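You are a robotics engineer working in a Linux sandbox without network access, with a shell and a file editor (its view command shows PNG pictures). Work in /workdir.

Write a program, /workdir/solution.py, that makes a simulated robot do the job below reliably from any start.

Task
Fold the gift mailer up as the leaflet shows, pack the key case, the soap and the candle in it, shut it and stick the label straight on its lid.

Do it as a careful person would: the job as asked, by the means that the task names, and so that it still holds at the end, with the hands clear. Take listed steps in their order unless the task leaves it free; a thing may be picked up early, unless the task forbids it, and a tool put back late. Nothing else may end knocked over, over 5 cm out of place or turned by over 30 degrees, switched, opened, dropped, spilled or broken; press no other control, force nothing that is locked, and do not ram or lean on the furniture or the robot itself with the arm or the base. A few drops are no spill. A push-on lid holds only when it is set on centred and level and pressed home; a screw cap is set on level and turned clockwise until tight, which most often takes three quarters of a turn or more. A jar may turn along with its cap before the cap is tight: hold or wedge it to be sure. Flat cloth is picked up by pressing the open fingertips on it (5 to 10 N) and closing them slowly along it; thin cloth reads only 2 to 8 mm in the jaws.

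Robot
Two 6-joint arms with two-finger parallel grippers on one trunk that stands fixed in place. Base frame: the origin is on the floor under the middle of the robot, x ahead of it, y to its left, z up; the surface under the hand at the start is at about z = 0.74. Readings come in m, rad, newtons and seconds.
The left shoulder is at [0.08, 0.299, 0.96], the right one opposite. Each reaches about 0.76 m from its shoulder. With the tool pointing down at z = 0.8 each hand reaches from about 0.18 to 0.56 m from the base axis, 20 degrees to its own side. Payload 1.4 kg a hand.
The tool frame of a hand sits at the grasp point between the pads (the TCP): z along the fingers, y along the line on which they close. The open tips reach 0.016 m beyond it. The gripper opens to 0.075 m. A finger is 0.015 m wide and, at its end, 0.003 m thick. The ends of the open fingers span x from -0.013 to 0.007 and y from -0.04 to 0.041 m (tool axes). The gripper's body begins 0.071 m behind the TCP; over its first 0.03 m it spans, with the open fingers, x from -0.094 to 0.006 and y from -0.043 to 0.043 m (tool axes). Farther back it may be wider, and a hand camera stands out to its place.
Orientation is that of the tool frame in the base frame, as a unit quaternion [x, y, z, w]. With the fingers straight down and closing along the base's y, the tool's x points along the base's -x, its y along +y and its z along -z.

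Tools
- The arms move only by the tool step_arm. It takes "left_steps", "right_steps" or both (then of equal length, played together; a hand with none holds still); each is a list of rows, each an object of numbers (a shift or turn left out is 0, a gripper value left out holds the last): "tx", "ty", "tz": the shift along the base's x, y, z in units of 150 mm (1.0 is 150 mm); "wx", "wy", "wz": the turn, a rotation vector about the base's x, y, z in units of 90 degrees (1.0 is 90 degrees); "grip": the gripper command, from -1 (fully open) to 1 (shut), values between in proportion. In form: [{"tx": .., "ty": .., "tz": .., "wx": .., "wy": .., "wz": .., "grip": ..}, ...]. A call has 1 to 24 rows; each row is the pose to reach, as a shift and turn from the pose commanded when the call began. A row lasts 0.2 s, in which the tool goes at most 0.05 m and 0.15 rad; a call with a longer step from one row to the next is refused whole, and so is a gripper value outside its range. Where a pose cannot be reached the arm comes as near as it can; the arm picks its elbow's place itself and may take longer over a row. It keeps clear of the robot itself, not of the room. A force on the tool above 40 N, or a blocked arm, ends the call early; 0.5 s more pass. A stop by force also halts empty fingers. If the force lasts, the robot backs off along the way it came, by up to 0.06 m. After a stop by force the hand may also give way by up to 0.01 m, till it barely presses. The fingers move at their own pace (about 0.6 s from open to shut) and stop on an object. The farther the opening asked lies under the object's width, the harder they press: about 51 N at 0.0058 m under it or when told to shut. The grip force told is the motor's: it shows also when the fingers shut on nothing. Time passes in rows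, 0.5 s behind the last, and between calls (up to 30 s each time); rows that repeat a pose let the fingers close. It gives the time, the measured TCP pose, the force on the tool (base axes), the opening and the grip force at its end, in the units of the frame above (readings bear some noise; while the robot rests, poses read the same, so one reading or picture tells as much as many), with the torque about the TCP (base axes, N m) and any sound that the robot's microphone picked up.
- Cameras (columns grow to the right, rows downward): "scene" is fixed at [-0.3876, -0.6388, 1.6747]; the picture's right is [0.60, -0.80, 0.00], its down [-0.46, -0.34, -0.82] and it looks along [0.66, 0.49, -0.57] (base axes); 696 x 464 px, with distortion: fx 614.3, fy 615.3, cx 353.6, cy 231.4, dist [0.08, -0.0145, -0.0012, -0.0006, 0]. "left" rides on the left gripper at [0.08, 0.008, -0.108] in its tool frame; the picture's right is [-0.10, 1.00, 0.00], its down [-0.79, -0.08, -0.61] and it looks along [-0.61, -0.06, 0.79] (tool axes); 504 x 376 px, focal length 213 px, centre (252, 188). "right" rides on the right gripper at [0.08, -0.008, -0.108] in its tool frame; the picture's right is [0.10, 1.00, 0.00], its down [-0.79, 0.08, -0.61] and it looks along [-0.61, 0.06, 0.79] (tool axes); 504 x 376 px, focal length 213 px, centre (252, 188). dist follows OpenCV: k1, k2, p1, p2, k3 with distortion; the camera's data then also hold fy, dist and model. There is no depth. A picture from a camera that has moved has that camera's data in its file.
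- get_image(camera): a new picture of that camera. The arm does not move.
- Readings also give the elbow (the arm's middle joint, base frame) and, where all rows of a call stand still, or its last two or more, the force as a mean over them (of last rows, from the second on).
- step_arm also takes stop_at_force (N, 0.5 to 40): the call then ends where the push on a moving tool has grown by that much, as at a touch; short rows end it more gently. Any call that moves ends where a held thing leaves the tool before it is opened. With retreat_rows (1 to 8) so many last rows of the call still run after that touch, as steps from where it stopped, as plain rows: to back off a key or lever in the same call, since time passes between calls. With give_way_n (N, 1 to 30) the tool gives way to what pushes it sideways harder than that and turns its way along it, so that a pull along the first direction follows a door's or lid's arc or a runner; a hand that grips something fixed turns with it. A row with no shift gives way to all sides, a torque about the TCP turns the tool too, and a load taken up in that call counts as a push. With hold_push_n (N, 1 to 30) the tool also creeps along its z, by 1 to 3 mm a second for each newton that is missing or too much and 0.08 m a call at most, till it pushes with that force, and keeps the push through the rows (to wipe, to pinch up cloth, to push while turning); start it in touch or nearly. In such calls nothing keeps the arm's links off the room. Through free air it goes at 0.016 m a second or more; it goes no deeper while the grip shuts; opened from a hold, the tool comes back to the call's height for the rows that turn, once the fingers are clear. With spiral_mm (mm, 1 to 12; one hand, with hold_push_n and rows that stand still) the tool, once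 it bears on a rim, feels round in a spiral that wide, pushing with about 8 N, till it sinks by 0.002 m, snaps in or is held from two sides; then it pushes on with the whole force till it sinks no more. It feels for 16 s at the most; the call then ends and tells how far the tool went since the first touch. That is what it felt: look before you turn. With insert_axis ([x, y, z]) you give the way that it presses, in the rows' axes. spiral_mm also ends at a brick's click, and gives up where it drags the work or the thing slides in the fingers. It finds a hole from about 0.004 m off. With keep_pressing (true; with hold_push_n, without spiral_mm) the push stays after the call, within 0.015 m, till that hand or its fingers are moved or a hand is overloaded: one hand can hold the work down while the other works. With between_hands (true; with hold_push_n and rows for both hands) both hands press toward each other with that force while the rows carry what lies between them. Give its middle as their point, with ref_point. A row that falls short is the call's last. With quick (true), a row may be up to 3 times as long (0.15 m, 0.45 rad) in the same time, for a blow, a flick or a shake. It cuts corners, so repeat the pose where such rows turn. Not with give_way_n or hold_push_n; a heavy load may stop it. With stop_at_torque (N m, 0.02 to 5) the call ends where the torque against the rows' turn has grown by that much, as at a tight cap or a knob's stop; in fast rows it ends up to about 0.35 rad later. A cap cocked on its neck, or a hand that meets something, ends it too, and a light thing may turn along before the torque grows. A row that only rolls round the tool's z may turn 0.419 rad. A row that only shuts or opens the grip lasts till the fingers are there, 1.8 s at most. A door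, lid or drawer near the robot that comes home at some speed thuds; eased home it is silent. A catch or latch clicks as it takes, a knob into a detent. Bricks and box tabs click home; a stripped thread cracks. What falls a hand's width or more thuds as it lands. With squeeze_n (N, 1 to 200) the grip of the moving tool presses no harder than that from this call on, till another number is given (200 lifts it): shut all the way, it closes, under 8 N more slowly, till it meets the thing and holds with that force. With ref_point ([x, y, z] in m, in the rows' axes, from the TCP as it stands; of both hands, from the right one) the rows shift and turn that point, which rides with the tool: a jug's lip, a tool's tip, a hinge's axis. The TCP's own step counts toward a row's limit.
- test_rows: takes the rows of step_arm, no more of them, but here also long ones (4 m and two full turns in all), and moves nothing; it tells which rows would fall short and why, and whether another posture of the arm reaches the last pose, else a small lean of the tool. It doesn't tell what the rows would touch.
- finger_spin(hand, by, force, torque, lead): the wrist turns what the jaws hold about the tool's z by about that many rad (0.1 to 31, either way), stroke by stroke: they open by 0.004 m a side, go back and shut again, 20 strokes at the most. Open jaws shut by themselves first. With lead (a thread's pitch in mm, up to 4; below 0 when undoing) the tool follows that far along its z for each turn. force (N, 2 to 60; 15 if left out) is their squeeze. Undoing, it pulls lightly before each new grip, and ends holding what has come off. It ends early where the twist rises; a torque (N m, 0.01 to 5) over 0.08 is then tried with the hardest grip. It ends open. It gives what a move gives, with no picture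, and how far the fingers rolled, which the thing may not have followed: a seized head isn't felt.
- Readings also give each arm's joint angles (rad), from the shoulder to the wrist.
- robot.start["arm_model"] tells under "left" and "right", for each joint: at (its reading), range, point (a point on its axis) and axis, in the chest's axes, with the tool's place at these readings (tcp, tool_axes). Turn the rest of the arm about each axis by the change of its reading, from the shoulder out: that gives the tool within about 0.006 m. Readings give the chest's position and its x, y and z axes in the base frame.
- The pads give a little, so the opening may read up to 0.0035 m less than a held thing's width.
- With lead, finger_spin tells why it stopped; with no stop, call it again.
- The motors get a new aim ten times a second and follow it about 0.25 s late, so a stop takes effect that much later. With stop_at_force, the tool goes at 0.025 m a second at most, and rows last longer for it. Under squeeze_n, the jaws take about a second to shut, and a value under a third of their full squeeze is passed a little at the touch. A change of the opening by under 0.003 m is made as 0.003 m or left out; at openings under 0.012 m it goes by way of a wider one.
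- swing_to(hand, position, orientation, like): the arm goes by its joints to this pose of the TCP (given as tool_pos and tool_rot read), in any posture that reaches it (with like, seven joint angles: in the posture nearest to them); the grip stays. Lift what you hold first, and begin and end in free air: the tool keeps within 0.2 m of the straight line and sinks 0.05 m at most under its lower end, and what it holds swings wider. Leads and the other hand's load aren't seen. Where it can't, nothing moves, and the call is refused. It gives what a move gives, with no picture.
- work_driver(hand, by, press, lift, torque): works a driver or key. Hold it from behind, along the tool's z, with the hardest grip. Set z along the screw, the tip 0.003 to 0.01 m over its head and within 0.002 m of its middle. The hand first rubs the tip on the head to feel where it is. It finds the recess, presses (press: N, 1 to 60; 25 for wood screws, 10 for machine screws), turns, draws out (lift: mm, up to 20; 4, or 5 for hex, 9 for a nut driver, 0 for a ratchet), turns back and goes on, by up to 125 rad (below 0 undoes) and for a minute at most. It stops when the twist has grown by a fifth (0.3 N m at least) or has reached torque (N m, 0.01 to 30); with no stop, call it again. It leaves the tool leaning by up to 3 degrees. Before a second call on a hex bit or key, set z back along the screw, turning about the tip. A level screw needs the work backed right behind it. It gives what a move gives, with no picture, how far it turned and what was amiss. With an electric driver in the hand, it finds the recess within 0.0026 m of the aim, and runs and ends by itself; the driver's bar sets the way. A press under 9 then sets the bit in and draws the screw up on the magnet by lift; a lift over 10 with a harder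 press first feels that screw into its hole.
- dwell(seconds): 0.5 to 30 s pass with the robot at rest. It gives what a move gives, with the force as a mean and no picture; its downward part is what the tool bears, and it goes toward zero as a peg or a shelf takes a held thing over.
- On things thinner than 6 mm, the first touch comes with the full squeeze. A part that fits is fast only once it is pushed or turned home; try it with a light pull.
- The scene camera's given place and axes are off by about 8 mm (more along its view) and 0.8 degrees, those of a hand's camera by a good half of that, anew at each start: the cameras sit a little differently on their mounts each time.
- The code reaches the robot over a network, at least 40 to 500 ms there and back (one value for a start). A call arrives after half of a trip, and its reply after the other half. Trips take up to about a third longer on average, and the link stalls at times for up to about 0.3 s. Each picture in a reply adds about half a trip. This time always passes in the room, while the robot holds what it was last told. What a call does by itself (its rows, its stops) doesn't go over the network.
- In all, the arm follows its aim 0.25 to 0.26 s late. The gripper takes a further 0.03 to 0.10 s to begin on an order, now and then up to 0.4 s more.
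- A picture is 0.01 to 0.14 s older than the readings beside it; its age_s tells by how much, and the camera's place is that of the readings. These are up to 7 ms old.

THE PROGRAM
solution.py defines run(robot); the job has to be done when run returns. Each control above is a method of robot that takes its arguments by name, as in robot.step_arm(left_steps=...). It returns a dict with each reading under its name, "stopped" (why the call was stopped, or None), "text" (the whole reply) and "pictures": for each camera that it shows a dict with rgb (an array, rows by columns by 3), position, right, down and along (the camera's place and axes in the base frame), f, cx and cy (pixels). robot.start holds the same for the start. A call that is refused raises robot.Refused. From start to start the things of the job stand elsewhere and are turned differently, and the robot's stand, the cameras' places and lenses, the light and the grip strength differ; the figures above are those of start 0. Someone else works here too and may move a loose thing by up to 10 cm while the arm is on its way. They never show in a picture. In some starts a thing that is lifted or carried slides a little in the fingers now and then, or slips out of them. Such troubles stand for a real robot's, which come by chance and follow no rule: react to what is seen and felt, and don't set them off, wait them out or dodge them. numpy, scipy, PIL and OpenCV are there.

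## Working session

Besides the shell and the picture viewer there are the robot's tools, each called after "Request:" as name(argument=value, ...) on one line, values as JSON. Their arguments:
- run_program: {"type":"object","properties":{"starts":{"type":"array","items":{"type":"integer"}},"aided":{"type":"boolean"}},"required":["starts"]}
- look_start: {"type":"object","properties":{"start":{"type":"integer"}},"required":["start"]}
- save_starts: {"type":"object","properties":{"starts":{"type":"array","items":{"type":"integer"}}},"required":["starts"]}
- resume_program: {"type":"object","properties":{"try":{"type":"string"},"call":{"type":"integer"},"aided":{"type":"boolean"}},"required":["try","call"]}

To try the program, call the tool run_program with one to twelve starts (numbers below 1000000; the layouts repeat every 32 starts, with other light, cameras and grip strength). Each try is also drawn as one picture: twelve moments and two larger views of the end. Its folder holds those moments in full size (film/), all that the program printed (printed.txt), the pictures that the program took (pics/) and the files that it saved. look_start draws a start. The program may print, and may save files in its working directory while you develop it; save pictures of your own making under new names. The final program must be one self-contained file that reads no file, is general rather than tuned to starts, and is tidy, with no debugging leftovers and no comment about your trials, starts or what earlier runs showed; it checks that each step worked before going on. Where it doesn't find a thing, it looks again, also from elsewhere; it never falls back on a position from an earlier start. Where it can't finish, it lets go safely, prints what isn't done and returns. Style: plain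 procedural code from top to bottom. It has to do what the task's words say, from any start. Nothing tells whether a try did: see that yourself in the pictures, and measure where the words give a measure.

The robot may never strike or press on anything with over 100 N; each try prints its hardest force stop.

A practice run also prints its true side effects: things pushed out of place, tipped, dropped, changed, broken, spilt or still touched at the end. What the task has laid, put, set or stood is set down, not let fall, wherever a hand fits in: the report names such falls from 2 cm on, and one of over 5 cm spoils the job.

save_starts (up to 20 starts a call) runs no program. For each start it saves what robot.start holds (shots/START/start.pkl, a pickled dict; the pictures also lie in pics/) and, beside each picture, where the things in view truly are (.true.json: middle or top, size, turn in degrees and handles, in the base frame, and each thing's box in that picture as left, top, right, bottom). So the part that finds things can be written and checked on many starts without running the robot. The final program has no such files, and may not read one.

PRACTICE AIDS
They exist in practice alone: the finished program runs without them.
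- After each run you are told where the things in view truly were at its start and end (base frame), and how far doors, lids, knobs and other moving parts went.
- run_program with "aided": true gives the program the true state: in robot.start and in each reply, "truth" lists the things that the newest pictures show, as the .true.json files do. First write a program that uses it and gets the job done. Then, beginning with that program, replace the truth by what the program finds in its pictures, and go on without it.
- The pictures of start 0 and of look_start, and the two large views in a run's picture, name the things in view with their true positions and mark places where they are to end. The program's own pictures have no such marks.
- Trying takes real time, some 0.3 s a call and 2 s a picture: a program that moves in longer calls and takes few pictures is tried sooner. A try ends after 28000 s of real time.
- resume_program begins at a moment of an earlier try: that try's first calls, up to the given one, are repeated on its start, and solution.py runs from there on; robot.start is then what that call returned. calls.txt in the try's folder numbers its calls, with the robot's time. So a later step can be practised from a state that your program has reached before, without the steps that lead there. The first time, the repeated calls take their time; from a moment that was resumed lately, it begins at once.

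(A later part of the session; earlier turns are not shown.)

Request:
run_program(starts=[66,70,72,74,80,81,82,83,84,85,87,88], aided=true)

```text
start 66: the program ran to its end; ended at 836 s after 483 calls; force stops 0; side effects: none; picture: runs/064_start66/film.png
truly, at the start (base frame, m): gift mailer middle [0.467, -0.006, 0.741], turned -172.0 degrees; key case middle [0.645, 0.223, 0.748], turned 25.0 degrees; gift mailer inside top [0.468, -0.01, 0.743], turned -172.0 degrees; soap middle [0.367, 0.237, 0.748], turned -67.0 degrees; candle middle [0.548, 0.293, 0.749], turned 170.0 degrees; label middle [0.562, -0.402, 0.815], turned -117.0 degrees; gift mailer right front ear middle [0.349, 0.063, 0.741], turned to -0.0 degrees (shut 90.0, open 0.0); gift mailer front wall middle [0.455, 0.079, 0.741], turned to 0.0 degrees (shut 90.0, open 0.0); gift mailer right wall top middle [0.308, -0.028, 0.741], turned to -0.0 degrees (shut 90.0, open 0.0); gift mailer right outer wall middle [0.346, -0.023, 0.741], turned to -0.0 degrees (shut 90.0, open 0.0); gift mailer right inner wall middle [0.272, -0.033, 0.741], turned to -0.0 degrees (shut 90.0, open 0.0); gift mailer right back ear middle [0.373, -0.104, 0.741], turned to 0.0 degrees (shut 90.0, open 0.0); gift mailer left front ear middle [0.562, 0.093, 0.741], turned to -0.0 degrees (shut 90.0, open 0.0); gift mailer back wall middle [0.48, -0.091, 0.741], turned to -0.0 degrees (shut 90.0, open 0.0); gift mailer right lid wing middle [0.39, -0.188, 0.741], turned to 0.0 degrees (shut 90.0, open 0.0); label feeder middle [0.595, -0.42, 0.777], turned -117.0 degrees
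truly, at the end (base frame, m): label middle [0.428, 0.034, 0.81], turned -61.0 degrees; gift mailer left wall top middle [0.374, 0.126, 0.81], turned to 90.4 degrees (shut 90.0, open 0.0); gift mailer left outer wall middle [0.373, 0.129, 0.776], turned to 89.6 degrees (shut 90.0, open 0.0); gift mailer left lid wing middle [0.383, 0.116, 0.784], turned to 102.4 degrees (shut 90.0, open 0.0); label feeder middle [0.595, -0.42, 0.777], turned -117.0 degrees
truly, parts that move: gift mailer right front ear turns from 90 (shut) to 0 (open) degrees: -0 at the start, -0 to 172 on the way, 89.5 at the end; gift mailer front wall turns from 90 (shut) to 0 (open) degrees: 0 at the start, -7.8 to 89.5 on the way, 89.3 at the end; gift mailer right wall top turns from 90 (shut) to 0 (open) degrees: -0 at the start, -0 to 99 on the way, 91.6 at the end; gift mailer right outer wall turns from 90 (shut) to 0 (open) degrees: -0 at the start, -1.4 to 90.5 on the way, 89.6 at the end; gift mailer right inner wall turns from 90 (shut) to 0 (open) degrees: -0 at the start, -0 to 110.6 on the way, 87.8 at the end; gift mailer right back ear turns from 90 (shut) to 0 (open) degrees: 0 at the start, -38.3 to 171.4 on the way, 89.5 at the end; gift mailer left front ear turns from 90 (shut) to 0 (open) degrees: -0 at the start, -0.1 to 172 on the way, 89.5 at the end; gift mailer back wall turns from 90 (shut) to 0 (open) degrees: -0 at the start, -0 to 95.8 on the way, 91.1 at the end
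The mailer is folded, packed, shut and labelled.

start 70: the program ran to its end; ended at 525 s after 269 calls; force stops 0; side effects: none; picture: runs/064_start70/film.png
truly, at the start (base frame, m): gift mailer middle [0.352, 0.099, 0.741], turned -125.0 degrees; key case middle [0.255, 0.297, 0.748], turned 90.0 degrees; gift mailer inside top [0.355, 0.097, 0.743], turned -125.0 degrees; soap middle [0.598, 0.379, 0.748], turned -8.0 degrees; candle middle [0.323, 0.426, 0.749], turned -84.0 degrees; label middle [0.284, -0.25, 0.815], turned -116.0 degrees; gift mailer right outer wall middle [0.282, -0.002, 0.741], turned to -0.0 degrees (shut 90.0, open 0.0); gift mailer right front ear middle [0.221, 0.058, 0.741], turned to -0.0 degrees (shut 90.0, open 0.0); gift mailer right wall top middle [0.261, -0.033, 0.741], turned to -0.0 degrees (shut 90.0, open 0.0); gift mailer right inner wall middle [0.24, -0.064, 0.741], turned to -0.0 degrees (shut 90.0, open 0.0); gift mailer front wall middle [0.282, 0.148, 0.741], turned to 0.0 degrees (shut 90.0, open 0.0); gift mailer right back ear middle [0.361, -0.038, 0.741], turned to 0.0 degrees (shut 90.0, open 0.0); gift mailer left front ear middle [0.344, 0.236, 0.741], turned to -0.0 degrees (shut 90.0, open 0.0); gift mailer back wall middle [0.423, 0.05, 0.741], turned to -0.0 degrees (shut 90.0, open 0.0); gift mailer left outer wall middle [0.422, 0.2, 0.741], turned to -0.0 degrees (shut 90.0, open 0.0); gift mailer right lid wing middle [0.434, -0.082, 0.741], turned to 0.0 degrees (shut 90.0, open 0.0)
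truly, at the end (base frame, m): gift mailer middle [0.407, 0.146, 0.741], turned -90.0 degrees; key case middle [0.398, 0.559, 0.748], turned -142.0 degrees; gift mailer inside top [0.411, 0.146, 0.743], turned -90.0 degrees; soap middle [0.503, 0.455, 0.748], turned 19.0 degrees; candle middle [0.35, 0.454, 0.749], turned -76.0 degrees; label middle [0.284, -0.25, 0.815], turned -116.0 degrees; label feeder middle [0.318, -0.267, 0.777], turned -116.0 degrees; gift mailer left wall top middle [0.406, 0.277, 0.798], turned to 48.5 degrees (shut 90.0, open 0.0); gift mailer left inner wall middle [0.406, 0.244, 0.811], turned to 64.4 degrees (shut 90.0, open 0.0); gift mailer left front ear middle [0.351, 0.231, 0.781], turned to 86.9 degrees (shut 90.0, open 0.0); gift mailer left outer wall middle [0.406, 0.256, 0.768], turned to 50.6 degrees (shut 90.0, open 0.0); gift mailer left lid wing middle [0.489, 0.249, 0.856], turned to 0.9 degrees (shut 90.0, open 0.0); cream table lamp middle [0.41, -0.7, 0.777], turned -90.0 degrees; gift mailer left back ear middle [0.443, 0.231, 0.779], turned to 89.4 degrees (shut 90.0, open 0.0); gift mailer front wall middle [0.333, 0.145, 0.768], turned to 49.7 degrees (shut 90.0, open 0.0); gift mailer tuck flap middle [0.514, 0.147, 0.933], turned to 0.7 degrees (shut 90.0, open 0.0)
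truly, parts that move: gift mailer right outer wall turns from 90 (shut) to 0 (open) degrees: -0 at the start, -1.4 to 1.6 on the way, 0.1 at the end; gift mailer right front ear turns from 90 (shut) to 0 (open) degrees: -0 at the start, -0 to 164.9 on the way, 93.2 at the end; gift mailer right wall top turns from 90 (shut) to 0 (open) degrees: -0 at the start, -0 to 0.1 on the way, 0 at the end; gift mailer right inner wall turns from 90 (shut) to 0 (open) degrees: -0 at the start, -0 to -0 on the way, -0 at the end; gift mailer front wall turns from 90 (shut) to 0 (open) degrees: 0 at the start, -10.4 to 86.3 on the way, 49.7 at the end; gift mailer right back ear turns from 90 (shut) to 0 (open) degrees: 0 at the start, -18.6 to 167.5 on the way, 99.3 at the end; gift mailer left front ear turns from 90 (shut) to 0 (open) degrees: -0 at the start, -0 to 172 on the way, 86.9 at the end; gift mailer back wall turns from 90 (shut) to 0 (open) degrees: -0 at the start, -0 to 160.7 on the way, 74 at the end
No click yet
Stopped because the right ears do not stand in.  Not done: folding the mailer, packing the gifts, shutting the lid, sticking the label on.
[('fold_box', 1357), ('fold_side', 1288), ('fold_ears', 1225)] 264

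start 72: the program ran to its end; ended at 925 s after 494 calls; force stops 0; side effects: none; picture: runs/064_start72/film.png
truly, at the start (base frame, m): gift mailer middle [0.481, 0.203, 0.741], turned 95.0 degrees; key case middle [0.345, 0.467, 0.748], turned -170.0 degrees; gift mailer inside top [0.477, 0.203, 0.743], turned 95.0 degrees; soap middle [0.332, 0.374, 0.748], turned 135.0 degrees; candle middle [0.479, 0.528, 0.749], turned -120.0 degrees; label middle [0.429, -0.271, 0.815], turned -112.0 degrees; gift mailer left lid wing middle [0.321, 0.086, 0.741], turned to 0.0 degrees (shut 90.0, open 0.0); gift mailer left back ear middle [0.407, 0.088, 0.741], turned to 0.0 degrees (shut 90.0, open 0.0); gift mailer tuck flap middle [0.231, 0.18, 0.741], turned to -0.0 degrees (shut 90.0, open 0.0); gift mailer lid middle [0.311, 0.187, 0.741], turned to -0.0 degrees (shut 90.0, open 0.0); gift mailer back wall middle [0.395, 0.195, 0.741], turned to -0.0 degrees (shut 90.0, open 0.0); gift mailer left wall top middle [0.496, 0.043, 0.741], turned to -0.0 degrees (shut 90.0, open 0.0); gift mailer left inner wall middle [0.499, 0.007, 0.741], turned to -0.0 degrees (shut 90.0, open 0.0); gift mailer left outer wall middle [0.492, 0.081, 0.741], turned to -0.0 degrees (shut 90.0, open 0.0); gift mailer right lid wing middle [0.302, 0.289, 0.741], turned to 0.0 degrees (shut 90.0, open 0.0); gift mailer right back ear middle [0.386, 0.303, 0.741], turned to 0.0 degrees (shut 90.0, open 0.0)
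truly, at the end (base frame, m): label middle [0.454, 0.066, 0.81], turned -64.0 degrees; label feeder middle [0.464, -0.285, 0.777], turned -112.0 degrees; gift mailer left wall top middle [0.406, 0.162, 0.81], turned to 90.8 degrees (shut 90.0, open 0.0); cream table lamp middle [0.46, -0.7, 0.777], turned -90.0 degrees; gift mailer left outer wall middle [0.404, 0.165, 0.776], turned to 89.6 degrees (shut 90.0, open 0.0); gift mailer left lid wing middle [0.413, 0.151, 0.784], turned to 102.5 degrees (shut 90.0, open 0.0)
truly, parts that move: gift mailer left lid wing turns from 90 (shut) to 0 (open) degrees: 0 at the start, -2.1 to 172 on the way, 102.5 at the end; gift mailer left back ear turns from 90 (shut) to 0 (open) degrees: 0 at the start, -60.4 to 172 on the way, 89.5 at the end; gift mailer tuck flap turns from 90 (shut) to 0 (open) degrees: -0 at the start, -0.1 to 114.6 on the way, 88.1 at the end; gift mailer lid turns from 90 (shut) to 0 (open) degrees: -0 at the start, -19.3 to 91.5 on the way, 91.5 at the end; gift mailer back wall turns from 90 (shut) to 0 (open) degrees: -0 at the start, -0 to 95.1 on the way, 91.1 at the end; gift mailer left wall top turns from 90 (shut) to 0 (open) degrees: -0 at the start, -2.2 to 94.2 on the way, 90.8 at the end; gift mailer left inner wall turns from 90 (shut) to 0 (open) degrees: -0 at the start, -2.3 to 110.5 on the way, 88.4 at the end; gift mailer left outer wall turns from 90 (shut) to 0 (open) degrees: -0 at the start, -1.4 to 91.8 on the way, 89.6 at the end
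The mailer is folded, packed, shut and labelled.

start 74: the program ran to its end; ended at 756 s after 440 calls; force stops 0; side effects: none; picture: runs/064_start74/film.png
truly, at the start (base frame, m): gift mailer middle [0.361, -0.027, 0.741], turned -71.0 degrees; key case middle [0.428, 0.368, 0.748], turned 158.0 degrees; gift mailer inside top [0.365, -0.026, 0.743], turned -71.0 degrees; soap middle [0.412, 0.246, 0.748], turned 176.0 degrees; candle middle [0.524, 0.257, 0.749], turned 3.0 degrees; label middle [0.453, -0.392, 0.815], turned -102.0 degrees; gift mailer right front ear middle [0.317, -0.157, 0.741], turned to -0.0 degrees (shut 90.0, open 0.0); gift mailer left inner wall middle [0.296, 0.16, 0.741], turned to -0.0 degrees (shut 90.0, open 0.0); gift mailer front wall middle [0.28, -0.055, 0.741], turned to 0.0 degrees (shut 90.0, open 0.0); gift mailer left wall top middle [0.308, 0.125, 0.741], turned to -0.0 degrees (shut 90.0, open 0.0); gift mailer left outer wall middle [0.32, 0.089, 0.741], turned to -0.0 degrees (shut 90.0, open 0.0); gift mailer left back ear middle [0.405, 0.103, 0.741], turned to 0.0 degrees (shut 90.0, open 0.0); gift mailer right outer wall middle [0.402, -0.143, 0.741], turned to -0.0 degrees (shut 90.0, open 0.0); gift mailer right wall top middle [0.415, -0.179, 0.741], turned to -0.0 degrees (shut 90.0, open 0.0); gift mailer left lid wing middle [0.488, 0.126, 0.741], turned to 0.0 degrees (shut 90.0, open 0.0); gift mailer right inner wall middle [0.427, -0.214, 0.741], turned to -0.0 degrees (shut 90.0, open 0.0)
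truly, at the end (base frame, m): label middle [0.428, 0.049, 0.81], turned -58.0 degrees; label feeder middle [0.491, -0.4, 0.777], turned -102.0 degrees; gift mailer left wall top middle [0.373, 0.138, 0.811], turned to 81.0 degrees (shut 90.0, open 0.0); gift mailer left inner wall middle [0.375, 0.135, 0.778], turned to 98.3 degrees (shut 90.0, open 0.0)
truly, parts that move: gift mailer right front ear turns from 90 (shut) to 0 (open) degrees: -0 at the start, -0 to 172 on the way, 89.5 at the end; gift mailer left inner wall turns from 90 (shut) to 0 (open) degrees: -0 at the start, -2.4 to 111.2 on the way, 98.3 at the end; gift mailer front wall turns from 90 (shut) to 0 (open) degrees: 0 at the start, -8 to 89.6 on the way, 89.3 at the end; gift mailer left wall top turns from 90 (shut) to 0 (open) degrees: -0 at the start, -2.1 to 88 on the way, 81 at the end; gift mailer left outer wall turns from 90 (shut) to 0 (open) degrees: -0 at the start, -2 to 91.9 on the way, 89.7 at the end; gift mailer left back ear turns from 90 (shut) to 0 (open) degrees: 0 at the start, -69.2 to 172 on the way, 89.5 at the end; gift mailer right outer wall turns from 90 (shut) to 0 (open) degrees: -0 at the start, -1.4 to 90.5 on the way, 89.6 at the end; gift mailer right wall top turns from 90 (shut) to 0 (open) degrees: -0 at the start, -0 to 99 on the way, 91.4 at the end
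The mailer is folded, packed, shut and labelled.

start 80: the program ran to its end; ended at 878 s after 473 calls; force stops 0; side effects: none; picture: runs/064_start80/film.png
truly, at the start (base frame, m): gift mailer middle [0.463, -0.096, 0.741], turned 30.0 degrees; key case middle [0.395, 0.369, 0.748], turned 85.0 degrees; gift mailer inside top [0.461, -0.093, 0.743], turned 30.0 degrees; soap middle [0.601, 0.339, 0.748], turned 111.0 degrees; candle middle [0.446, 0.258, 0.749], turned -54.0 degrees; label middle [0.383, -0.355, 0.815], turned -90.0 degrees; gift mailer tuck flap middle [0.336, 0.121, 0.741], turned to -0.0 degrees (shut 90.0, open 0.0); gift mailer lid middle [0.377, 0.051, 0.741], turned to -0.0 degrees (shut 90.0, open 0.0); gift mailer right lid wing middle [0.465, 0.102, 0.741], turned to 0.0 degrees (shut 90.0, open 0.0); label feeder middle [0.421, -0.355, 0.777], turned -90.0 degrees; gift mailer left lid wing middle [0.289, -0.001, 0.741], turned to 0.0 degrees (shut 90.0, open 0.0); gift mailer back wall middle [0.419, -0.022, 0.741], turned to -0.0 degrees (shut 90.0, open 0.0); gift mailer right back ear middle [0.513, 0.031, 0.741], turned to 0.0 degrees (shut 90.0, open 0.0); gift mailer left back ear middle [0.327, -0.078, 0.741], turned to 0.0 degrees (shut 90.0, open 0.0); gift mailer left inner wall middle [0.292, -0.196, 0.741], turned to -0.0 degrees (shut 90.0, open 0.0); gift mailer left front ear middle [0.413, -0.223, 0.741], turned to -0.0 degrees (shut 90.0, open 0.0)
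truly, at the end (base frame, m): gift mailer middle [0.431, 0.049, 0.741], turned -61.0 degrees; label middle [0.442, 0.032, 0.81], turned -61.0 degrees; label feeder middle [0.421, -0.355, 0.777], turned -90.0 degrees; gift mailer left wall top middle [0.389, 0.123, 0.81], turned to 90.9 degrees (shut 90.0, open 0.0); gift mailer left outer wall middle [0.388, 0.126, 0.776], turned to 89.6 degrees (shut 90.0, open 0.0); gift mailer left inner wall middle [0.391, 0.12, 0.777], turned to 88.5 degrees (shut 90.0, open 0.0)
truly, parts that move: gift mailer tuck flap turns from 90 (shut) to 0 (open) degrees: -0 at the start, -0 to 114.6 on the way, 88.1 at the end; gift mailer lid turns from 90 (shut) to 0 (open) degrees: -0 at the start, -20.7 to 91.5 on the way, 91.5 at the end; gift mailer right lid wing turns from 90 (shut) to 0 (open) degrees: 0 at the start, 0 to 172 on the way, 103 at the end; gift mailer left lid wing turns from 90 (shut) to 0 (open) degrees: 0 at the start, -1.2 to 172 on the way, 102.3 at the end; gift mailer back wall turns from 90 (shut) to 0 (open) degrees: -0 at the start, -0 to 96.8 on the way, 91.1 at the end; gift mailer right back ear turns from 90 (shut) to 0 (open) degrees: 0 at the start, -37.4 to 163.8 on the way, 89.5 at the end; gift mailer left back ear turns from 90 (shut) to 0 (open) degrees: 0 at the start, -70.5 to 172 on the way, 89.5 at the end; gift mailer left inner wall turns from 90 (shut) to 0 (open) degrees: -0 at the start, -2.3 to 109.5 on the way, 88.5 at the end
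The mailer is folded, packed, shut and labelled.

start 81: the program ran to its end; ended at 353 s after 207 calls; force stops 0; side effects: none; picture: runs/064_start81/film.png
truly, at the start (base frame, m): gift mailer middle [0.468, 0.063, 0.741], turned -139.0 degrees; key case middle [0.522, 0.274, 0.748], turned 30.0 degrees; gift mailer inside top [0.47, 0.06, 0.743], turned -139.0 degrees; soap middle [0.443, 0.378, 0.748], turned 22.0 degrees; candle middle [0.413, 0.267, 0.749], turned 1.0 degrees; label middle [0.446, -0.336, 0.815], turned -95.0 degrees; gift mailer right inner wall middle [0.318, -0.067, 0.741], turned to -0.0 degrees (shut 90.0, open 0.0); gift mailer right wall top middle [0.346, -0.042, 0.741], turned to -0.0 degrees (shut 90.0, open 0.0); gift mailer right front ear middle [0.331, 0.056, 0.741], turned to -0.0 degrees (shut 90.0, open 0.0); gift mailer right outer wall middle [0.375, -0.018, 0.741], turned to -0.0 degrees (shut 90.0, open 0.0); gift mailer front wall middle [0.412, 0.128, 0.741], turned to 0.0 degrees (shut 90.0, open 0.0); gift mailer right back ear middle [0.442, -0.071, 0.741], turned to 0.0 degrees (shut 90.0, open 0.0); gift mailer left front ear middle [0.494, 0.197, 0.741], turned to -0.0 degrees (shut 90.0, open 0.0); gift mailer back wall middle [0.524, -0.002, 0.741], turned to -0.0 degrees (shut 90.0, open 0.0); gift mailer right lid wing middle [0.501, -0.132, 0.741], turned to 0.0 degrees (shut 90.0, open 0.0); gift mailer left outer wall middle [0.561, 0.143, 0.741], turned to -0.0 degrees (shut 90.0, open 0.0)
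truly, at the end (base frame, m): gift mailer middle [0.487, 0.058, 0.742], turned -80.0 degrees; key case middle [0.499, 0.56, 0.748], turned 32.0 degrees; gift mailer inside top [0.491, 0.058, 0.743], turned -80.0 degrees; soap middle [0.454, 0.454, 0.748], turned 22.0 degrees; candle middle [0.353, 0.508, 0.749], turned 47.0 degrees; label middle [0.446, -0.336, 0.815], turned -95.0 degrees; label feeder middle [0.484, -0.339, 0.777], turned -95.0 degrees; gift mailer left inner wall middle [0.453, 0.253, 0.742], turned to 0.3 degrees (shut 90.0, open 0.0); gift mailer left wall top middle [0.459, 0.216, 0.742], turned to 0.5 degrees (shut 90.0, open 0.0); gift mailer left front ear middle [0.387, 0.15, 0.753], turned to 0.0 degrees (shut 90.0, open 0.0); gift mailer left outer wall middle [0.466, 0.179, 0.742], turned to 0.0 degrees (shut 90.0, open 0.0)
truly, parts that move: gift mailer right inner wall turns from 90 (shut) to 0 (open) degrees: -0 at the start, -0 to 1.4 on the way, 1.1 at the end; gift mailer right wall top turns from 90 (shut) to 0 (open) degrees: -0 at the start, -0 to 0.4 on the way, 0.4 at the end; gift mailer right front ear turns from 90 (shut) to 0 (open) degrees: -0 at the start, -0 to 0.8 on the way, 0.8 at the end; gift mailer right outer wall turns from 90 (shut) to 0 (open) degrees: -0 at the start, -0.7 to 8 on the way, -0 at the end; gift mailer front wall turns from 90 (shut) to 0 (open) degrees: 0 at the start, 0 to 40.3 on the way, 20 at the end; gift mailer right back ear turns from 90 (shut) to 0 (open) degrees: 0 at the start, -0.1 to 7.3 on the way, 0.2 at the end; gift mailer left front ear turns from 90 (shut) to 0 (open) degrees: -0 at the start, -0 to -0 on the way, 0 at the end; gift mailer back wall turns from 90 (shut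) to 0 (open) degrees: -0 at the start, -0 to 11.4 on the way, -0 at the end
Stopped because the right hand cannot reach [ 0.4 -0.1  1. ].  Not done: folding the mailer, packing the gifts, shutting the lid, sticking the label on.
[('fold_box', 1350), ('crease_back_wall', 1086), ('go', 653), ('move', 646)] 123

start 82: the program ran to its end; ended at 131 s after 64 calls; force stops 0; side effects: none; picture: runs/064_start82/film.png
truly, at the start (base frame, m): gift mailer middle [0.457, -0.085, 0.741], turned -44.0 degrees; key case middle [0.525, 0.188, 0.748], turned -87.0 degrees; gift mailer inside top [0.46, -0.082, 0.743], turned -44.0 degrees; soap middle [0.395, 0.202, 0.748], turned -121.0 degrees; candle middle [0.408, 0.318, 0.749], turned 171.0 degrees; label middle [0.521, -0.437, 0.815], turned -88.0 degrees; gift mailer left front ear middle [0.321, -0.07, 0.741], turned to -0.0 degrees (shut 90.0, open 0.0); gift mailer left inner wall middle [0.315, 0.053, 0.741], turned to -0.0 degrees (shut 90.0, open 0.0); gift mailer front wall middle [0.397, -0.146, 0.741], turned to 0.0 degrees (shut 90.0, open 0.0); gift mailer left wall top middle [0.342, 0.027, 0.741], turned to -0.0 degrees (shut 90.0, open 0.0); gift mailer left outer wall middle [0.369, 0.001, 0.741], turned to -0.0 degrees (shut 90.0, open 0.0); gift mailer left back ear middle [0.439, 0.051, 0.741], turned to 0.0 degrees (shut 90.0, open 0.0); gift mailer right front ear middle [0.475, -0.221, 0.741], turned to -0.0 degrees (shut 90.0, open 0.0); gift mailer left lid wing middle [0.502, 0.108, 0.741], turned to 0.0 degrees (shut 90.0, open 0.0); gift mailer back wall middle [0.517, -0.024, 0.741], turned to -0.0 degrees (shut 90.0, open 0.0); gift mailer right outer wall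 middle [0.545, -0.171, 0.741], turned to -0.0 degrees (shut 90.0, open 0.0)
truly, at the end (base frame, m): gift mailer middle [0.457, -0.085, 0.741], turned -44.0 degrees; key case middle [0.525, 0.188, 0.748], turned -87.0 degrees; gift mailer inside top [0.46, -0.082, 0.743], turned -44.0 degrees; soap middle [0.395, 0.202, 0.748], turned -121.0 degrees; candle middle [0.398, 0.458, 0.749], turned -170.0 degrees; label middle [0.521, -0.437, 0.815], turned -88.0 degrees; label feeder middle [0.558, -0.435, 0.777], turned -88.0 degrees; gift mailer right front ear middle [0.475, -0.221, 0.741], turned to -0.0 degrees (shut 90.0, open 0.0); gift mailer front wall middle [0.397, -0.146, 0.741], turned to 0.0 degrees (shut 90.0, open 0.0)
truly, parts that move: gift mailer left front ear turns from 90 (shut) to 0 (open) degrees: -0 at the start, -0 to -0 on the way, -0 at the end; gift mailer left inner wall turns from 90 (shut) to 0 (open) degrees: -0 at the start, -0 to -0 on the way, -0 at the end; gift mailer front wall turns from 90 (shut) to 0 (open) degrees: 0 at the start, 0 to 0 on the way, 0 at the end; gift mailer left wall top turns from 90 (shut) to 0 (open) degrees: -0 at the start, -0 to -0 on the way, -0 at the end; gift mailer left outer wall turns from 90 (shut) to 0 (open) degrees: -0 at the start, -0 to -0 on the way, -0 at the end; gift mailer left back ear turns from 90 (shut) to 0 (open) degrees: 0 at the start, 0 to 0 on the way, 0 at the end; gift mailer right front ear turns from 90 (shut) to 0 (open) degrees: -0 at the start, -0 to -0 on the way, -0 at the end; gift mailer left lid wing turns from 90 (shut) to 0 (open) degrees: 0 at the start, 0 to 0 on the way, 0 at the end
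Stopped because the soap could not be picked up.  Not done: finding the things, folding the mailer, packing the gifts, shutting the lid, sticking the label on.
[('make_room', 1850), ('park_gifts', 1630), ('park_gift', 1614), ('pick_gift', 1596)] 61

start 83: the program ran to its end; ended at 55 s after 29 calls; force stops 1, the hardest at 48 N; side effects: none; picture: runs/064_start83/film.png
truly, at the start (base frame, m): gift mailer middle [0.361, 0.072, 0.741], turned -133.0 degrees; key case middle [0.305, 0.404, 0.748], turned 79.0 degrees; gift mailer inside top [0.364, 0.069, 0.743], turned -133.0 degrees; soap middle [0.299, 0.292, 0.748], turned -121.0 degrees; candle middle [0.564, 0.305, 0.749], turned -82.0 degrees; label middle [0.45, -0.269, 0.815], turned -59.0 degrees; gift mailer right outer wall middle [0.277, -0.018, 0.741], turned to -0.0 degrees (shut 90.0, open 0.0); gift mailer right wall top middle [0.251, -0.046, 0.741], turned to -0.0 degrees (shut 90.0, open 0.0); gift mailer right inner wall middle [0.226, -0.073, 0.741], turned to -0.0 degrees (shut 90.0, open 0.0); gift mailer right front ear middle [0.226, 0.051, 0.741], turned to -0.0 degrees (shut 90.0, open 0.0); gift mailer right back ear middle [0.35, -0.064, 0.741], turned to 0.0 degrees (shut 90.0, open 0.0); gift mailer front wall middle [0.299, 0.13, 0.741], turned to 0.0 degrees (shut 90.0, open 0.0); gift mailer back wall middle [0.424, 0.013, 0.741], turned to -0.0 degrees (shut 90.0, open 0.0); gift mailer left front ear middle [0.373, 0.208, 0.741], turned to -0.0 degrees (shut 90.0, open 0.0); gift mailer right lid wing middle [0.416, -0.119, 0.741], turned to 0.0 degrees (shut 90.0, open 0.0); gift mailer lid middle [0.486, -0.044, 0.741], turned to -0.0 degrees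 (shut 90.0, open 0.0)
truly, at the end (base frame, m): gift mailer middle [0.361, 0.072, 0.741], turned -133.0 degrees; key case middle [0.361, 0.379, 0.748], turned 75.0 degrees; soap middle [0.299, 0.292, 0.748], turned -121.0 degrees; candle middle [0.564, 0.305, 0.749], turned -82.0 degrees; label middle [0.45, -0.269, 0.815], turned -59.0 degrees; gift mailer left front ear middle [0.373, 0.208, 0.741], turned to -0.0 degrees (shut 90.0, open 0.0); label feeder middle [0.483, -0.249, 0.777], turned -59.0 degrees; gift mailer front wall middle [0.299, 0.13, 0.741], turned to 0.0 degrees (shut 90.0, open 0.0); cream table lamp middle [0.46, -0.75, 0.777], turned -90.0 degrees; gift mailer left wall top middle [0.471, 0.19, 0.741], turned to -0.0 degrees (shut 90.0, open 0.0); gift mailer left inner wall middle [0.496, 0.217, 0.741], turned to -0.0 degrees (shut 90.0, open 0.0); gift mailer left outer wall middle [0.445, 0.162, 0.741], turned to -0.0 degrees (shut 90.0, open 0.0)
truly, parts that move: gift mailer right outer wall turns from 90 (shut) to 0 (open) degrees: -0 at the start, -0 to -0 on the way, -0 at the end; gift mailer right wall top turns from 90 (shut) to 0 (open) degrees: -0 at the start, -0 to -0 on the way, -0 at the end; gift mailer right inner wall turns from 90 (shut) to 0 (open) degrees: -0 at the start, -0 to -0 on the way, -0 at the end; gift mailer right front ear turns from 90 (shut) to 0 (open) degrees: -0 at the start, -0 to -0 on the way, -0 at the end; gift mailer right back ear turns from 90 (shut) to 0 (open) degrees: 0 at the start, 0 to 0 on the way, 0 at the end; gift mailer front wall turns from 90 (shut) to 0 (open) degrees: 0 at the start, 0 to 0 on the way, 0 at the end; gift mailer back wall turns from 90 (shut) to 0 (open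) degrees: -0 at the start, -0 to -0 on the way, -0 at the end; gift mailer left front ear turns from 90 (shut) to 0 (open) degrees: -0 at the start, -0 to -0 on the way, -0 at the end
Stopped because stopped in row 1 (left hand): the force on the tool passed its limit at 48 N (the readings are from after the stop); the commanded pose is now the measured one.  Not done: finding the things, folding the mailer, packing the gifts, shutting the lid, sticking the label on.
[('make_room', 1850), ('park_gifts', 1630), ('park_gift', 1614), ('pick_gift', 1587)] 26

start 84: the program ran to its end; ended at 977 s after 466 calls; force stops 0; side effects: none; picture: runs/064_start84/film.png
truly, at the start (base frame, m): gift mailer middle [0.398, -0.003, 0.741], turned -112.0 degrees; key case middle [0.644, 0.333, 0.748], turned 51.0 degrees; gift mailer inside top [0.402, -0.004, 0.743], turned -112.0 degrees; soap middle [0.573, 0.223, 0.748], turned -123.0 degrees; candle middle [0.351, 0.306, 0.749], turned -173.0 degrees; label middle [0.383, -0.386, 0.815], turned -112.0 degrees; gift mailer right outer wall middle [0.352, -0.117, 0.741], turned to -0.0 degrees (shut 90.0, open 0.0); gift mailer right front ear middle [0.279, -0.07, 0.741], turned to -0.0 degrees (shut 90.0, open 0.0); gift mailer right wall top middle [0.337, -0.152, 0.741], turned to -0.0 degrees (shut 90.0, open 0.0); gift mailer right inner wall middle [0.323, -0.186, 0.741], turned to -0.0 degrees (shut 90.0, open 0.0); gift mailer left front ear middle [0.361, 0.129, 0.741], turned to -0.0 degrees (shut 90.0, open 0.0); gift mailer front wall middle [0.319, 0.03, 0.741], turned to 0.0 degrees (shut 90.0, open 0.0); gift mailer right back ear middle [0.436, -0.134, 0.741], turned to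 0.0 degrees (shut 90.0, open 0.0); gift mailer left inner wall middle [0.473, 0.18, 0.741], turned to -0.0 degrees (shut 90.0, open 0.0); gift mailer left wall top middle [0.459, 0.146, 0.741], turned to -0.0 degrees (shut 90.0, open 0.0); gift mailer back wall middle [0.478, -0.035, 0.741], turned to -0.0 degrees (shut 90.0, open 0.0)
truly, at the end (base frame, m): label middle [0.45, 0.039, 0.81], turned -64.0 degrees; label feeder middle [0.418, -0.4, 0.777], turned -113.0 degrees; gift mailer left outer wall middle [0.398, 0.137, 0.776], turned to 89.6 degrees (shut 90.0, open 0.0)
truly, parts that move: gift mailer right outer wall turns from 90 (shut) to 0 (open) degrees: -0 at the start, -1.4 to 90.6 on the way, 89.6 at the end; gift mailer right front ear turns from 90 (shut) to 0 (open) degrees: -0 at the start, -0 to 172 on the way, 89.4 at the end; gift mailer right wall top turns from 90 (shut) to 0 (open) degrees: -0 at the start, -0 to 99 on the way, 91.7 at the end; gift mailer right inner wall turns from 90 (shut) to 0 (open) degrees: -0 at the start, -0 to 110.7 on the way, 87.7 at the end; gift mailer left front ear turns from 90 (shut) to 0 (open) degrees: -0 at the start, -0 to 172 on the way, 89.4 at the end; gift mailer front wall turns from 90 (shut) to 0 (open) degrees: 0 at the start, -10.1 to 89.6 on the way, 89.3 at the end; gift mailer right back ear turns from 90 (shut) to 0 (open) degrees: 0 at the start, -17.1 to 171.1 on the way, 90 at the end; gift mailer left inner wall turns from 90 (shut) to 0 (open) degrees: -0 at the start, -2.6 to 112.2 on the way, 93.4 at the end
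No click yet
The mailer is folded, packed, shut and labelled.

start 85: the program ran to its end; ended at 681 s after 397 calls; force stops 0; side effects: none; picture: runs/064_start85/film.png
truly, at the start (base frame, m): gift mailer middle [0.354, -0.015, 0.741], turned -85.0 degrees; key case middle [0.286, 0.32, 0.748], turned 12.0 degrees; gift mailer inside top [0.358, -0.015, 0.743], turned -85.0 degrees; soap middle [0.503, 0.262, 0.748], turned -178.0 degrees; candle middle [0.386, 0.45, 0.749], turned 45.0 degrees; label middle [0.471, -0.338, 0.815], turned -76.0 degrees; gift mailer front wall middle [0.269, -0.022, 0.741], turned to 0.0 degrees (shut 90.0, open 0.0); gift mailer left front ear middle [0.261, 0.086, 0.741], turned to -0.0 degrees (shut 90.0, open 0.0); gift mailer right front ear middle [0.279, -0.129, 0.741], turned to -0.0 degrees (shut 90.0, open 0.0); gift mailer left outer wall middle [0.344, 0.108, 0.741], turned to -0.0 degrees (shut 90.0, open 0.0); gift mailer right outer wall middle [0.364, -0.138, 0.741], turned to -0.0 degrees (shut 90.0, open 0.0); gift mailer back wall middle [0.44, -0.008, 0.741], turned to -0.0 degrees (shut 90.0, open 0.0); gift mailer left wall top middle [0.341, 0.145, 0.741], turned to -0.0 degrees (shut 90.0, open 0.0); gift mailer right wall top middle [0.367, -0.175, 0.741], turned to -0.0 degrees (shut 90.0, open 0.0); gift mailer left inner wall middle [0.338, 0.182, 0.741], turned to -0.0 degrees (shut 90.0, open 0.0); gift mailer left back ear middle [0.43, 0.099, 0.741], turned to 0.0 degrees (shut 90.0, open 0.0)
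truly, at the end (base frame, m): label middle [0.44, 0.037, 0.81], turned -59.0 degrees; label feeder middle [0.508, -0.329, 0.777], turned -76.0 degrees; cream table lamp middle [0.41, -0.75, 0.777], turned -90.0 degrees
truly, parts that move: gift mailer front wall turns from 90 (shut) to 0 (open) degrees: 0 at the start, -9.8 to 89.6 on the way, 89.3 at the end; gift mailer left front ear turns from 90 (shut) to 0 (open) degrees: -0 at the start, -0 to 172 on the way, 89.4 at the end; gift mailer right front ear turns from 90 (shut) to 0 (open) degrees: -0 at the start, -0 to 172 on the way, 89.5 at the end; gift mailer left outer wall turns from 90 (shut) to 0 (open) degrees: -0 at the start, -1.2 to 91.8 on the way, 89.6 at the end; gift mailer right outer wall turns from 90 (shut) to 0 (open) degrees: -0 at the start, -1.4 to 90.5 on the way, 89.6 at the end; gift mailer back wall turns from 90 (shut) to 0 (open) degrees: -0 at the start, -0 to 95.4 on the way, 91.1 at the end; gift mailer left wall top turns from 90 (shut) to 0 (open) degrees: -0 at the start, -2.3 to 90.5 on the way, 88 at the end; gift mailer right wall top turns from 90 (shut) to 0 (open) degrees: -0 at the start, -0 to 99 on the way, 89.9 at the end
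The mailer is folded, packed, shut and labelled.

start 87: the program ran to its end; ended at 1020 s after 511 calls; force stops 0; side effects: none; picture: runs/064_start87/film.png
truly, at the start (base frame, m): gift mailer middle [0.378, 0.056, 0.741], turned -115.0 degrees; key case middle [0.343, 0.363, 0.748], turned -119.0 degrees; gift mailer inside top [0.382, 0.054, 0.743], turned -115.0 degrees; soap middle [0.447, 0.462, 0.748], turned 143.0 degrees; candle middle [0.515, 0.32, 0.749], turned 93.0 degrees; label middle [0.417, -0.253, 0.815], turned -74.0 degrees; gift mailer right front ear middle [0.256, -0.006, 0.741], turned to -0.0 degrees (shut 90.0, open 0.0); gift mailer right outer wall middle [0.326, -0.056, 0.741], turned to -0.0 degrees (shut 90.0, open 0.0); gift mailer right wall top middle [0.31, -0.09, 0.741], turned to -0.0 degrees (shut 90.0, open 0.0); gift mailer right inner wall middle [0.294, -0.123, 0.741], turned to -0.0 degrees (shut 90.0, open 0.0); gift mailer front wall middle [0.301, 0.092, 0.741], turned to 0.0 degrees (shut 90.0, open 0.0); gift mailer right back ear middle [0.409, -0.078, 0.741], turned to 0.0 degrees (shut 90.0, open 0.0); gift mailer back wall middle [0.456, 0.019, 0.741], turned to -0.0 degrees (shut 90.0, open 0.0); gift mailer left front ear middle [0.348, 0.189, 0.741], turned to -0.0 degrees (shut 90.0, open 0.0); gift mailer right lid wing middle [0.489, -0.109, 0.741], turned to 0.0 degrees (shut 90.0, open 0.0); label feeder middle [0.453, -0.242, 0.777], turned -74.0 degrees
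truly, at the end (base frame, m): label middle [0.462, 0.107, 0.81], turned -60.0 degrees; gift mailer left wall top middle [0.407, 0.2, 0.811], turned to 83.3 degrees (shut 90.0, open 0.0); label feeder middle [0.453, -0.242, 0.777], turned -74.0 degrees; gift mailer left outer wall middle [0.405, 0.203, 0.776], turned to 89.6 degrees (shut 90.0, open 0.0); cream table lamp middle [0.46, -0.7, 0.777], turned -90.0 degrees; gift mailer lid middle [0.45, 0.126, 0.808], turned to 91.5 degrees (shut 90.0, open 0.0)
truly, parts that move: gift mailer right front ear turns from 90 (shut) to 0 (open) degrees: -0 at the start, -0 to 172 on the way, 89.4 at the end; gift mailer right outer wall turns from 90 (shut) to 0 (open) degrees: -0 at the start, -1.4 to 90.6 on the way, 89.6 at the end; gift mailer right wall top turns from 90 (shut) to 0 (open) degrees: -0 at the start, -0 to 99.1 on the way, 91.4 at the end; gift mailer right inner wall turns from 90 (shut) to 0 (open) degrees: -0 at the start, -0 to 111 on the way, 88 at the end; gift mailer front wall turns from 90 (shut) to 0 (open) degrees: 0 at the start, -8.4 to 89.6 on the way, 89.3 at the end; gift mailer right back ear turns from 90 (shut) to 0 (open) degrees: 0 at the start, -34.5 to 172 on the way, 89.5 at the end; gift mailer back wall turns from 90 (shut) to 0 (open) degrees: -0 at the start, -0 to 93.5 on the way, 91.1 at the end; gift mailer left front ear turns from 90 (shut) to 0 (open) degrees: -0 at the start, -0 to 172 on the way, 89.5 at the end
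OPEN [-1 2 -0|0 -0 -1] fr=83 lfe=84/90 ba=93 lbe=91 rbe=-18/-30
The mailer is folded, packed, shut and labelled.

start 88: the program ran to its end; ended at 900 s after 457 calls; force stops 0; side effects: none; picture: runs/064_start88/film.png
truly, at the start (base frame, m): gift mailer middle [0.465, -0.065, 0.741], turned -67.0 degrees; key case middle [0.355, 0.302, 0.748], turned 34.0 degrees; gift mailer inside top [0.469, -0.063, 0.743], turned -67.0 degrees; soap middle [0.362, 0.453, 0.748], turned 96.0 degrees; candle middle [0.525, 0.272, 0.749], turned 109.0 degrees; label middle [0.369, -0.358, 0.815], turned -61.0 degrees; label feeder middle [0.402, -0.339, 0.777], turned -61.0 degrees; gift mailer left inner wall middle [0.387, 0.117, 0.741], turned to -0.0 degrees (shut 90.0, open 0.0); gift mailer left wall top middle [0.402, 0.083, 0.741], turned to -0.0 degrees (shut 90.0, open 0.0); gift mailer left outer wall middle [0.417, 0.048, 0.741], turned to -0.0 degrees (shut 90.0, open 0.0); gift mailer left front ear middle [0.345, 0.0, 0.741], turned to -0.0 degrees (shut 90.0, open 0.0); cream table lamp middle [0.51, -0.75, 0.777], turned -90.0 degrees; gift mailer left back ear middle [0.5, 0.067, 0.741], turned to 0.0 degrees (shut 90.0, open 0.0); gift mailer right front ear middle [0.43, -0.197, 0.741], turned to -0.0 degrees (shut 90.0, open 0.0); gift mailer right inner wall middle [0.544, -0.247, 0.741], turned to -0.0 degrees (shut 90.0, open 0.0); gift mailer left lid wing middle [0.581, 0.096, 0.741], turned to 0.0 degrees (shut 90.0, open 0.0)
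truly, at the end (base frame, m): label middle [0.445, 0.044, 0.81], turned -58.0 degrees; label feeder middle [0.402, -0.339, 0.777], turned -61.0 degrees; gift mailer left wall top middle [0.389, 0.134, 0.81], turned to 90.7 degrees (shut 90.0, open 0.0); gift mailer left outer wall middle [0.387, 0.137, 0.776], turned to 89.6 degrees (shut 90.0, open 0.0)
truly, parts that move: gift mailer left inner wall turns from 90 (shut) to 0 (open) degrees: -0 at the start, -2.3 to 111.1 on the way, 88.5 at the end; gift mailer left wall top turns from 90 (shut) to 0 (open) degrees: -0 at the start, -2.2 to 94.1 on the way, 90.7 at the end; gift mailer left outer wall turns from 90 (shut) to 0 (open) degrees: -0 at the start, -1.4 to 90.8 on the way, 89.6 at the end; gift mailer left front ear turns from 90 (shut) to 0 (open) degrees: -0 at the start, -0 to 172 on the way, 89.5 at the end; gift mailer left back ear turns from 90 (shut) to 0 (open) degrees: 0 at the start, -72 to 172 on the way, 89.5 at the end; gift mailer right front ear turns from 90 (shut) to 0 (open) degrees: -0 at the start, -0 to 172 on the way, 90 at the end; gift mailer right inner wall turns from 90 (shut) to 0 (open) degrees: -0 at the start, -0 to 109.8 on the way, 90 at the end; gift mailer left lid wing turns from 90 (shut) to 0 (open) degrees: 0 at the start, -0.7 to 172 on the way, 102.5 at the end
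The mailer is folded, packed, shut and labelled.
```

```bash
cd /workdir; for s in 70 81 82 83; do echo == $s; cat runs/064_start$s/dbg.txt | cut -c1-300 | grep -v "^MARK\|^Stopped"; done; N=12 python3 tools/rolls.py '064_start*'; grep -h "rolled \[" runs/064_start{74,84,87}/dbg.txt | cut -c1-250
```

```text
== 70
7 leaflet 0.664 survey [0 0 -0|0 -0 -0] 
label None 0.28 -0.25
can 53 soa 45 key 47 is 0.35 0.10 -125 L 0 -198,47 30: lag20 is 0.32 0.10 -97 miss 5 -2
flap 2.2 NOFIT 103 NOFIT 104 lifted [4 2 -8|-0 3 -0] 
wall 2.5 NOFIT 110 NOFIT 111 handed [5 1 1|0 -0 -0] 
NOFIT 115 book [5 -0 1|-1 0 0] 
wing 2.2 <-6 147 28> creased [1 -2 1|0 0 0] fr=-3 li=-6 lbe=-40
laid [0 1 2|-0 1 0] fr=86 ba=80 li=-6 rbe=-18
<172> <172> 17@100 15@100 ears [0 2 1|0 0 0] fr=85 lfe=98 ba=93 li=-2/-6 rbe=-18
<91 44 11> <90 94 60> <91 73 98> <90 70 104> <84 85> <90 69 111> <84 85> <90 70 110> <84 85> No click yet
rolled [0 2 -0|-0 -0 0] fr=84 lfe=90 li=108/90 ba=85/94 li=-4 rbe=-19
slid [2 2 2|-1 -1 0] fr=81 lfe=89 li=107/90 lo=90 lt=70/90 ba=85/94 li=-4 lbe=89
<165> <148> 10@98 -2@124 ears [1 2 0|-1 -0 0] fr=83 lfe=87/90 li=64/90 lo=51/90 lt=48/90 ba=72/94 li=-4 lbe=89 rfe=93
<165> 9@98 -2@106 ears [1 2 1|-1 -0 0] fr=82 lfe=87/90 li=64/90 lo=51/90 lt=48/90 ba=72/94 li=-4 lbe=89 rfe=93
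<168> 9@98 -2@116 ears [1 2 0|-0 -0 0] fr=82 lfe=87/90 li=64/90 lo=51/90 lt=48/90 ba=72/94 li=-4 lbe=89 rfe=93
<166> 9@100 -4@120 ears [1 2 0|-0 -0 0] fr=82 lfe=87/90 li=64/90 lo=51/90 lt=48/90 ba=72/94 li=-4 lbe=89 rfe=93
[('fold_box', 1357), ('fold_side', 1288), ('fold_ears', 1225)] 264
== 81
7 leaflet 0.812 survey [?] 
label (0.41, -0.33, 6, 0) 0.45 -0.33
soa 45 key 48 can 52 is 0.47 0.07 -139 L 0 -132,-85 35: lag11 is 0.39 0.05 -106 miss 8 -2
L 0 -198,47 15: lag17 is 0.38 0.02 -92 miss 11 -2
flap 2.0 NOFIT 115 NOFIT 116 lifted [3 -2 -13|1 5 -1] li=-3
wall 2.5 NOFIT 122 handed [1 -0 -4|-2 -2 3] rbe=0/-4
[('fold_box', 1350), ('crease_back_wall', 1086), ('go', 653), ('move', 646)] 123
== 82
7 leaflet 0.744 survey [0 0 -0|0 -0 -0] 
label (0.41, -0.33, 6, 0) 0.52 -0.44
can 52 Stopped because the soap could not be picked up.  Not done: finding the things, folding the mailer, packing the gifts, shutting the lid, sticking the label on.
[('make_room', 1850), ('park_gifts', 1630), ('park_gift', 1614), ('pick_gift', 1596)] 61
== 83
7 leaflet 0.728 survey [-0 0 -0|0 0 0] 
label (0.41, -0.33, 6, 0) 0.45 -0.27
STOP 26 stopped in row 1 (left hand):  Stopped because stopped in row 1 (left hand): the force on the tool passed its limit at 48 N (the readings are from after the stop); the commanded pose is now the measured one.  Not done: finding the things, folding the mailer, packing the gifts, shutting the l
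[('make_room', 1850), ('park_gifts', 1630), ('park_gift', 1614), ('pick_gift', 1587)] 26
start66 l fr86 ba86 -1.3/69.6/12.9/z29/0N -1.3/69.6/12.9/z29/-1N -0.1/67.9/8.6/z29/-0N -0.1/67.9/8.6/z28/3N 0.1/67.9/8.9/z28/12N 0.2/67.9/8.9/z27/14N 0.3/68.0/8.9/z26/17N 0.2/68.0/8.9/z26/17N 0.3/68.2/8.9/z25/23N -5.2/70.4/13.9/z24/-2N 0.1/69.0/8.9/z24/-0N =>79
start66 r fr88 ba89 -3.2/69.8/12.9/z27/-0N -3.2/69.8/12.9/z28/1N 0.1/69.5/8.6/z28/-0N 0.0/69.6/9.2/z27/4N =>78 =>78
start70 l fr85 ba85 -8.1/72.9/15.5/z29/2N -6.9/71.5/14.4/z30/-4N -6.5/71.3/14.0/z29/5N -5.9/70.4/14.0/z28/12N -5.8/70.4/14.0/z25/12N -5.4/70.1/14.0/z22/9N -5.2/70.1/14.0/z21/14N -4.9/70.4/14.0/z20/30N -6.1/70.5/14.8/z24/0N 0.2/69.1/8.6/z25/-3N 0.1/69.0/8.6/z25/-1N =>70
start70 r 
start72 l fr84 ba84 -2.9/69.4/12.0/z27/0N -2.8/69.5/11.6/z27/-0N 0.0/69.5/9.2/z27/-0N 0.1/69.6/9.2/z27/1N 0.4/72.9/9.6/z26/6N =>77 =>77
start72 r fr89 ba89 =>80 =>80
start74 l fr83 ba84 -2.0/68.6/11.6/z27/-0N -1.7/68.6/11.2/z27/2N 0.3/68.9/9.2/z27/-1N 0.3/68.8/9.4/z27/3N 0.4/71.8/9.4/z25/9N 0.5/75.5/9.9/z23/7N 0.5/75.6/9.9/z20/6N =>78 =>78
start74 r fr89 ba89 -6.6/70.9/14.5/z28/3N -2.3/68.7/11.1/z28/-0N 0.3/69.2/8.7/z27/6N =>80 =>80
start80 l fr85 ba85 -1.3/69.5/13.3/z28/-0N -1.3/69.5/13.3/z27/1N -0.1/70.5/9.0/z27/1N -0.1/70.5/9.0/z27/2N 0.1/70.5/9.0/z26/11N 0.3/70.5/9.0/z25/12N 0.3/70.6/9.0/z25/16N 0.4/71.0/9.1/z24/16N 0.4/71.8/9.1/z24/18N 0.5/74.6/9.1/z23/20N -1.0/75.1/14.2/z25/-2N =>79
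start80 r fr89 ba89 -3.4/68.9/11.8/z28/2N -3.2/68.8/11.8/z28/3N 0.1/70.2/9.1/z28/0N 0.1/70.6/9.1/z27/4N =>78 =>78
start84 l fr84 ba80 -2.5/68.8/11.8/z26/-0N -2.3/68.9/11.7/z26/1N 0.2/68.6/9.2/z27/-2N 0.2/68.5/9.2/z26/0N 0.3/68.5/9.2/z25/8N 0.3/68.5/9.3/z25/11N 0.3/68.4/9.5/z23/10N 0.4/68.9/9.5/z21/14N 0.5/70.4/9.5/z20/22N -2.2/67.7/12.2/z24/-4N 0.3/68.3/8.9/z25/-2N =>70
start84 r fr88 ba89 -4.4/70.0/13.0/z28/1N -4.4/70.0/13.0/z28/-0N 0.2/69.4/9.2/z28/-0N 0.2/70.0/9.2/z27/3N =>78 =>78
start85 l fr84 ba84 -2.8/69.7/13.0/z29/0N -2.9/69.6/13.0/z28/1N 0.0/68.6/9.0/z28/-0N 0.0/68.6/9.1/z28/3N 0.0/74.0/9.3/z26/9N 0.1/76.6/9.3/z24/9N =>77 =>77
start85 r fr88 ba89 -3.1/69.6/12.0/z28/1N -3.1/69.6/12.0/z28/-0N 0.2/75.3/9.3/z28/-1N 0.3/75.4/9.3/z28/2N =>80 =>80
start87 l fr84 ba85 -1.2/69.6/13.3/z27/-2N -1.3/69.5/13.3/z27/-1N 0.1/69.6/8.8/z27/0N 0.0/69.5/8.8/z27/2N 0.0/69.6/8.8/z27/9N 0.0/69.7/8.8/z26/12N 0.0/69.8/8.8/z26/13N 0.1/70.2/8.8/z25/16N 0.1/70.8/8.8/z25/16N 0.1/73.1/9.2/z24/20N -1.1/73.7/13.9/z26/-1N =>77
start87 r fr88 ba89 -3.1/69.8/12.9/z29/-0N -3.2/69.8/12.9/z28/1N 0.2/69.0/9.2/z29/0N 0.2/69.1/9.2/z28/0N 0.4/74.2/9.5/z26/8N =>78 =>78
start88 l fr85 ba88 -3.0/68.6/12.2/z27/0N -2.5/68.8/11.8/z27/3N 0.3/68.9/9.2/z27/-2N 0.3/68.9/9.2/z27/4N 0.3/70.0/9.5/z25/11N 0.5/72.0/9.0/z25/11N 0.5/72.1/9.0/z24/17N 0.4/72.0/9.0/z23/21N -1.0/74.3/14.3/z24/-3N 0.5/75.3/9.2/z26/0N 0.5/75.3/9.2/z25/1N =>80
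start88 r fr89 ba89 -3.2/69.5/11.5/z28/2N -3.2/69.5/11.3/z28/0N 0.1/70.3/9.0/z29/-1N 0.1/70.4/9.0/z28/1N 0.0/72.4/9.2/z27/9N 0.0/76.4/9.2/z26/10N =>81 =>81
<92 49 11> <90 88 66> STOP 165 stopped in row 8 (left hand):  <90 69 109> HEARD click <90 82 98> <83 86> rolled [0 -1 1|2 -0 -0] fr=86 ba=89/94 li=-2/-5 lfe=89 rbe=-19
<90 48 11> <90 99 57> <90 71 102> HEARD click <90 80 101> <89 89?> rolled [-0 -4 0|1 -0 -0] li=97/90 lt=83/89 rfe=90 ri=86/90 fr=89/84 ba=89 li=-2 lfe=90 lo=90
HEARD click rolled [0 -2 0|1 -0 0] lfe=89 li=90 fr=86 ba=89 rbe=-12
<91 47 11> <90 99 54> STOP 256 stopped in row 8 (right hand): <90 70 106> HEARD click <90 80 100> <88 89?> rolled [0 -1 1|1 0 0] lfe=89 li=91 fr=89/85 ba=89 lbe=89 lo=90 lt=88 rfe=90
<92 42 11> <90 93 62> STOP 212 stopped in row 9 (left hand):  <90 70 109> <90 73 107> <81 85> <90 75 105> <81 85> <90 77 103> <82 85> HEARD click NOFIT 249 rolled [0 0 1|2 -1 0] fr=86 lfe=90 lt=85/90 ba=89/93 rbe=-18/-30
<91 45 11> <90 99 57> STOP 288 stopped in row 8 (right hand): <90 70 107> HEARD click <90 80 100> <88 89?> rolled [-0 -1 0|1 -0 0] fr=89/84 lfe=89 li=95/90 lo=90 lt=84/90 ri=86/90 ba=89 rfe=89
```

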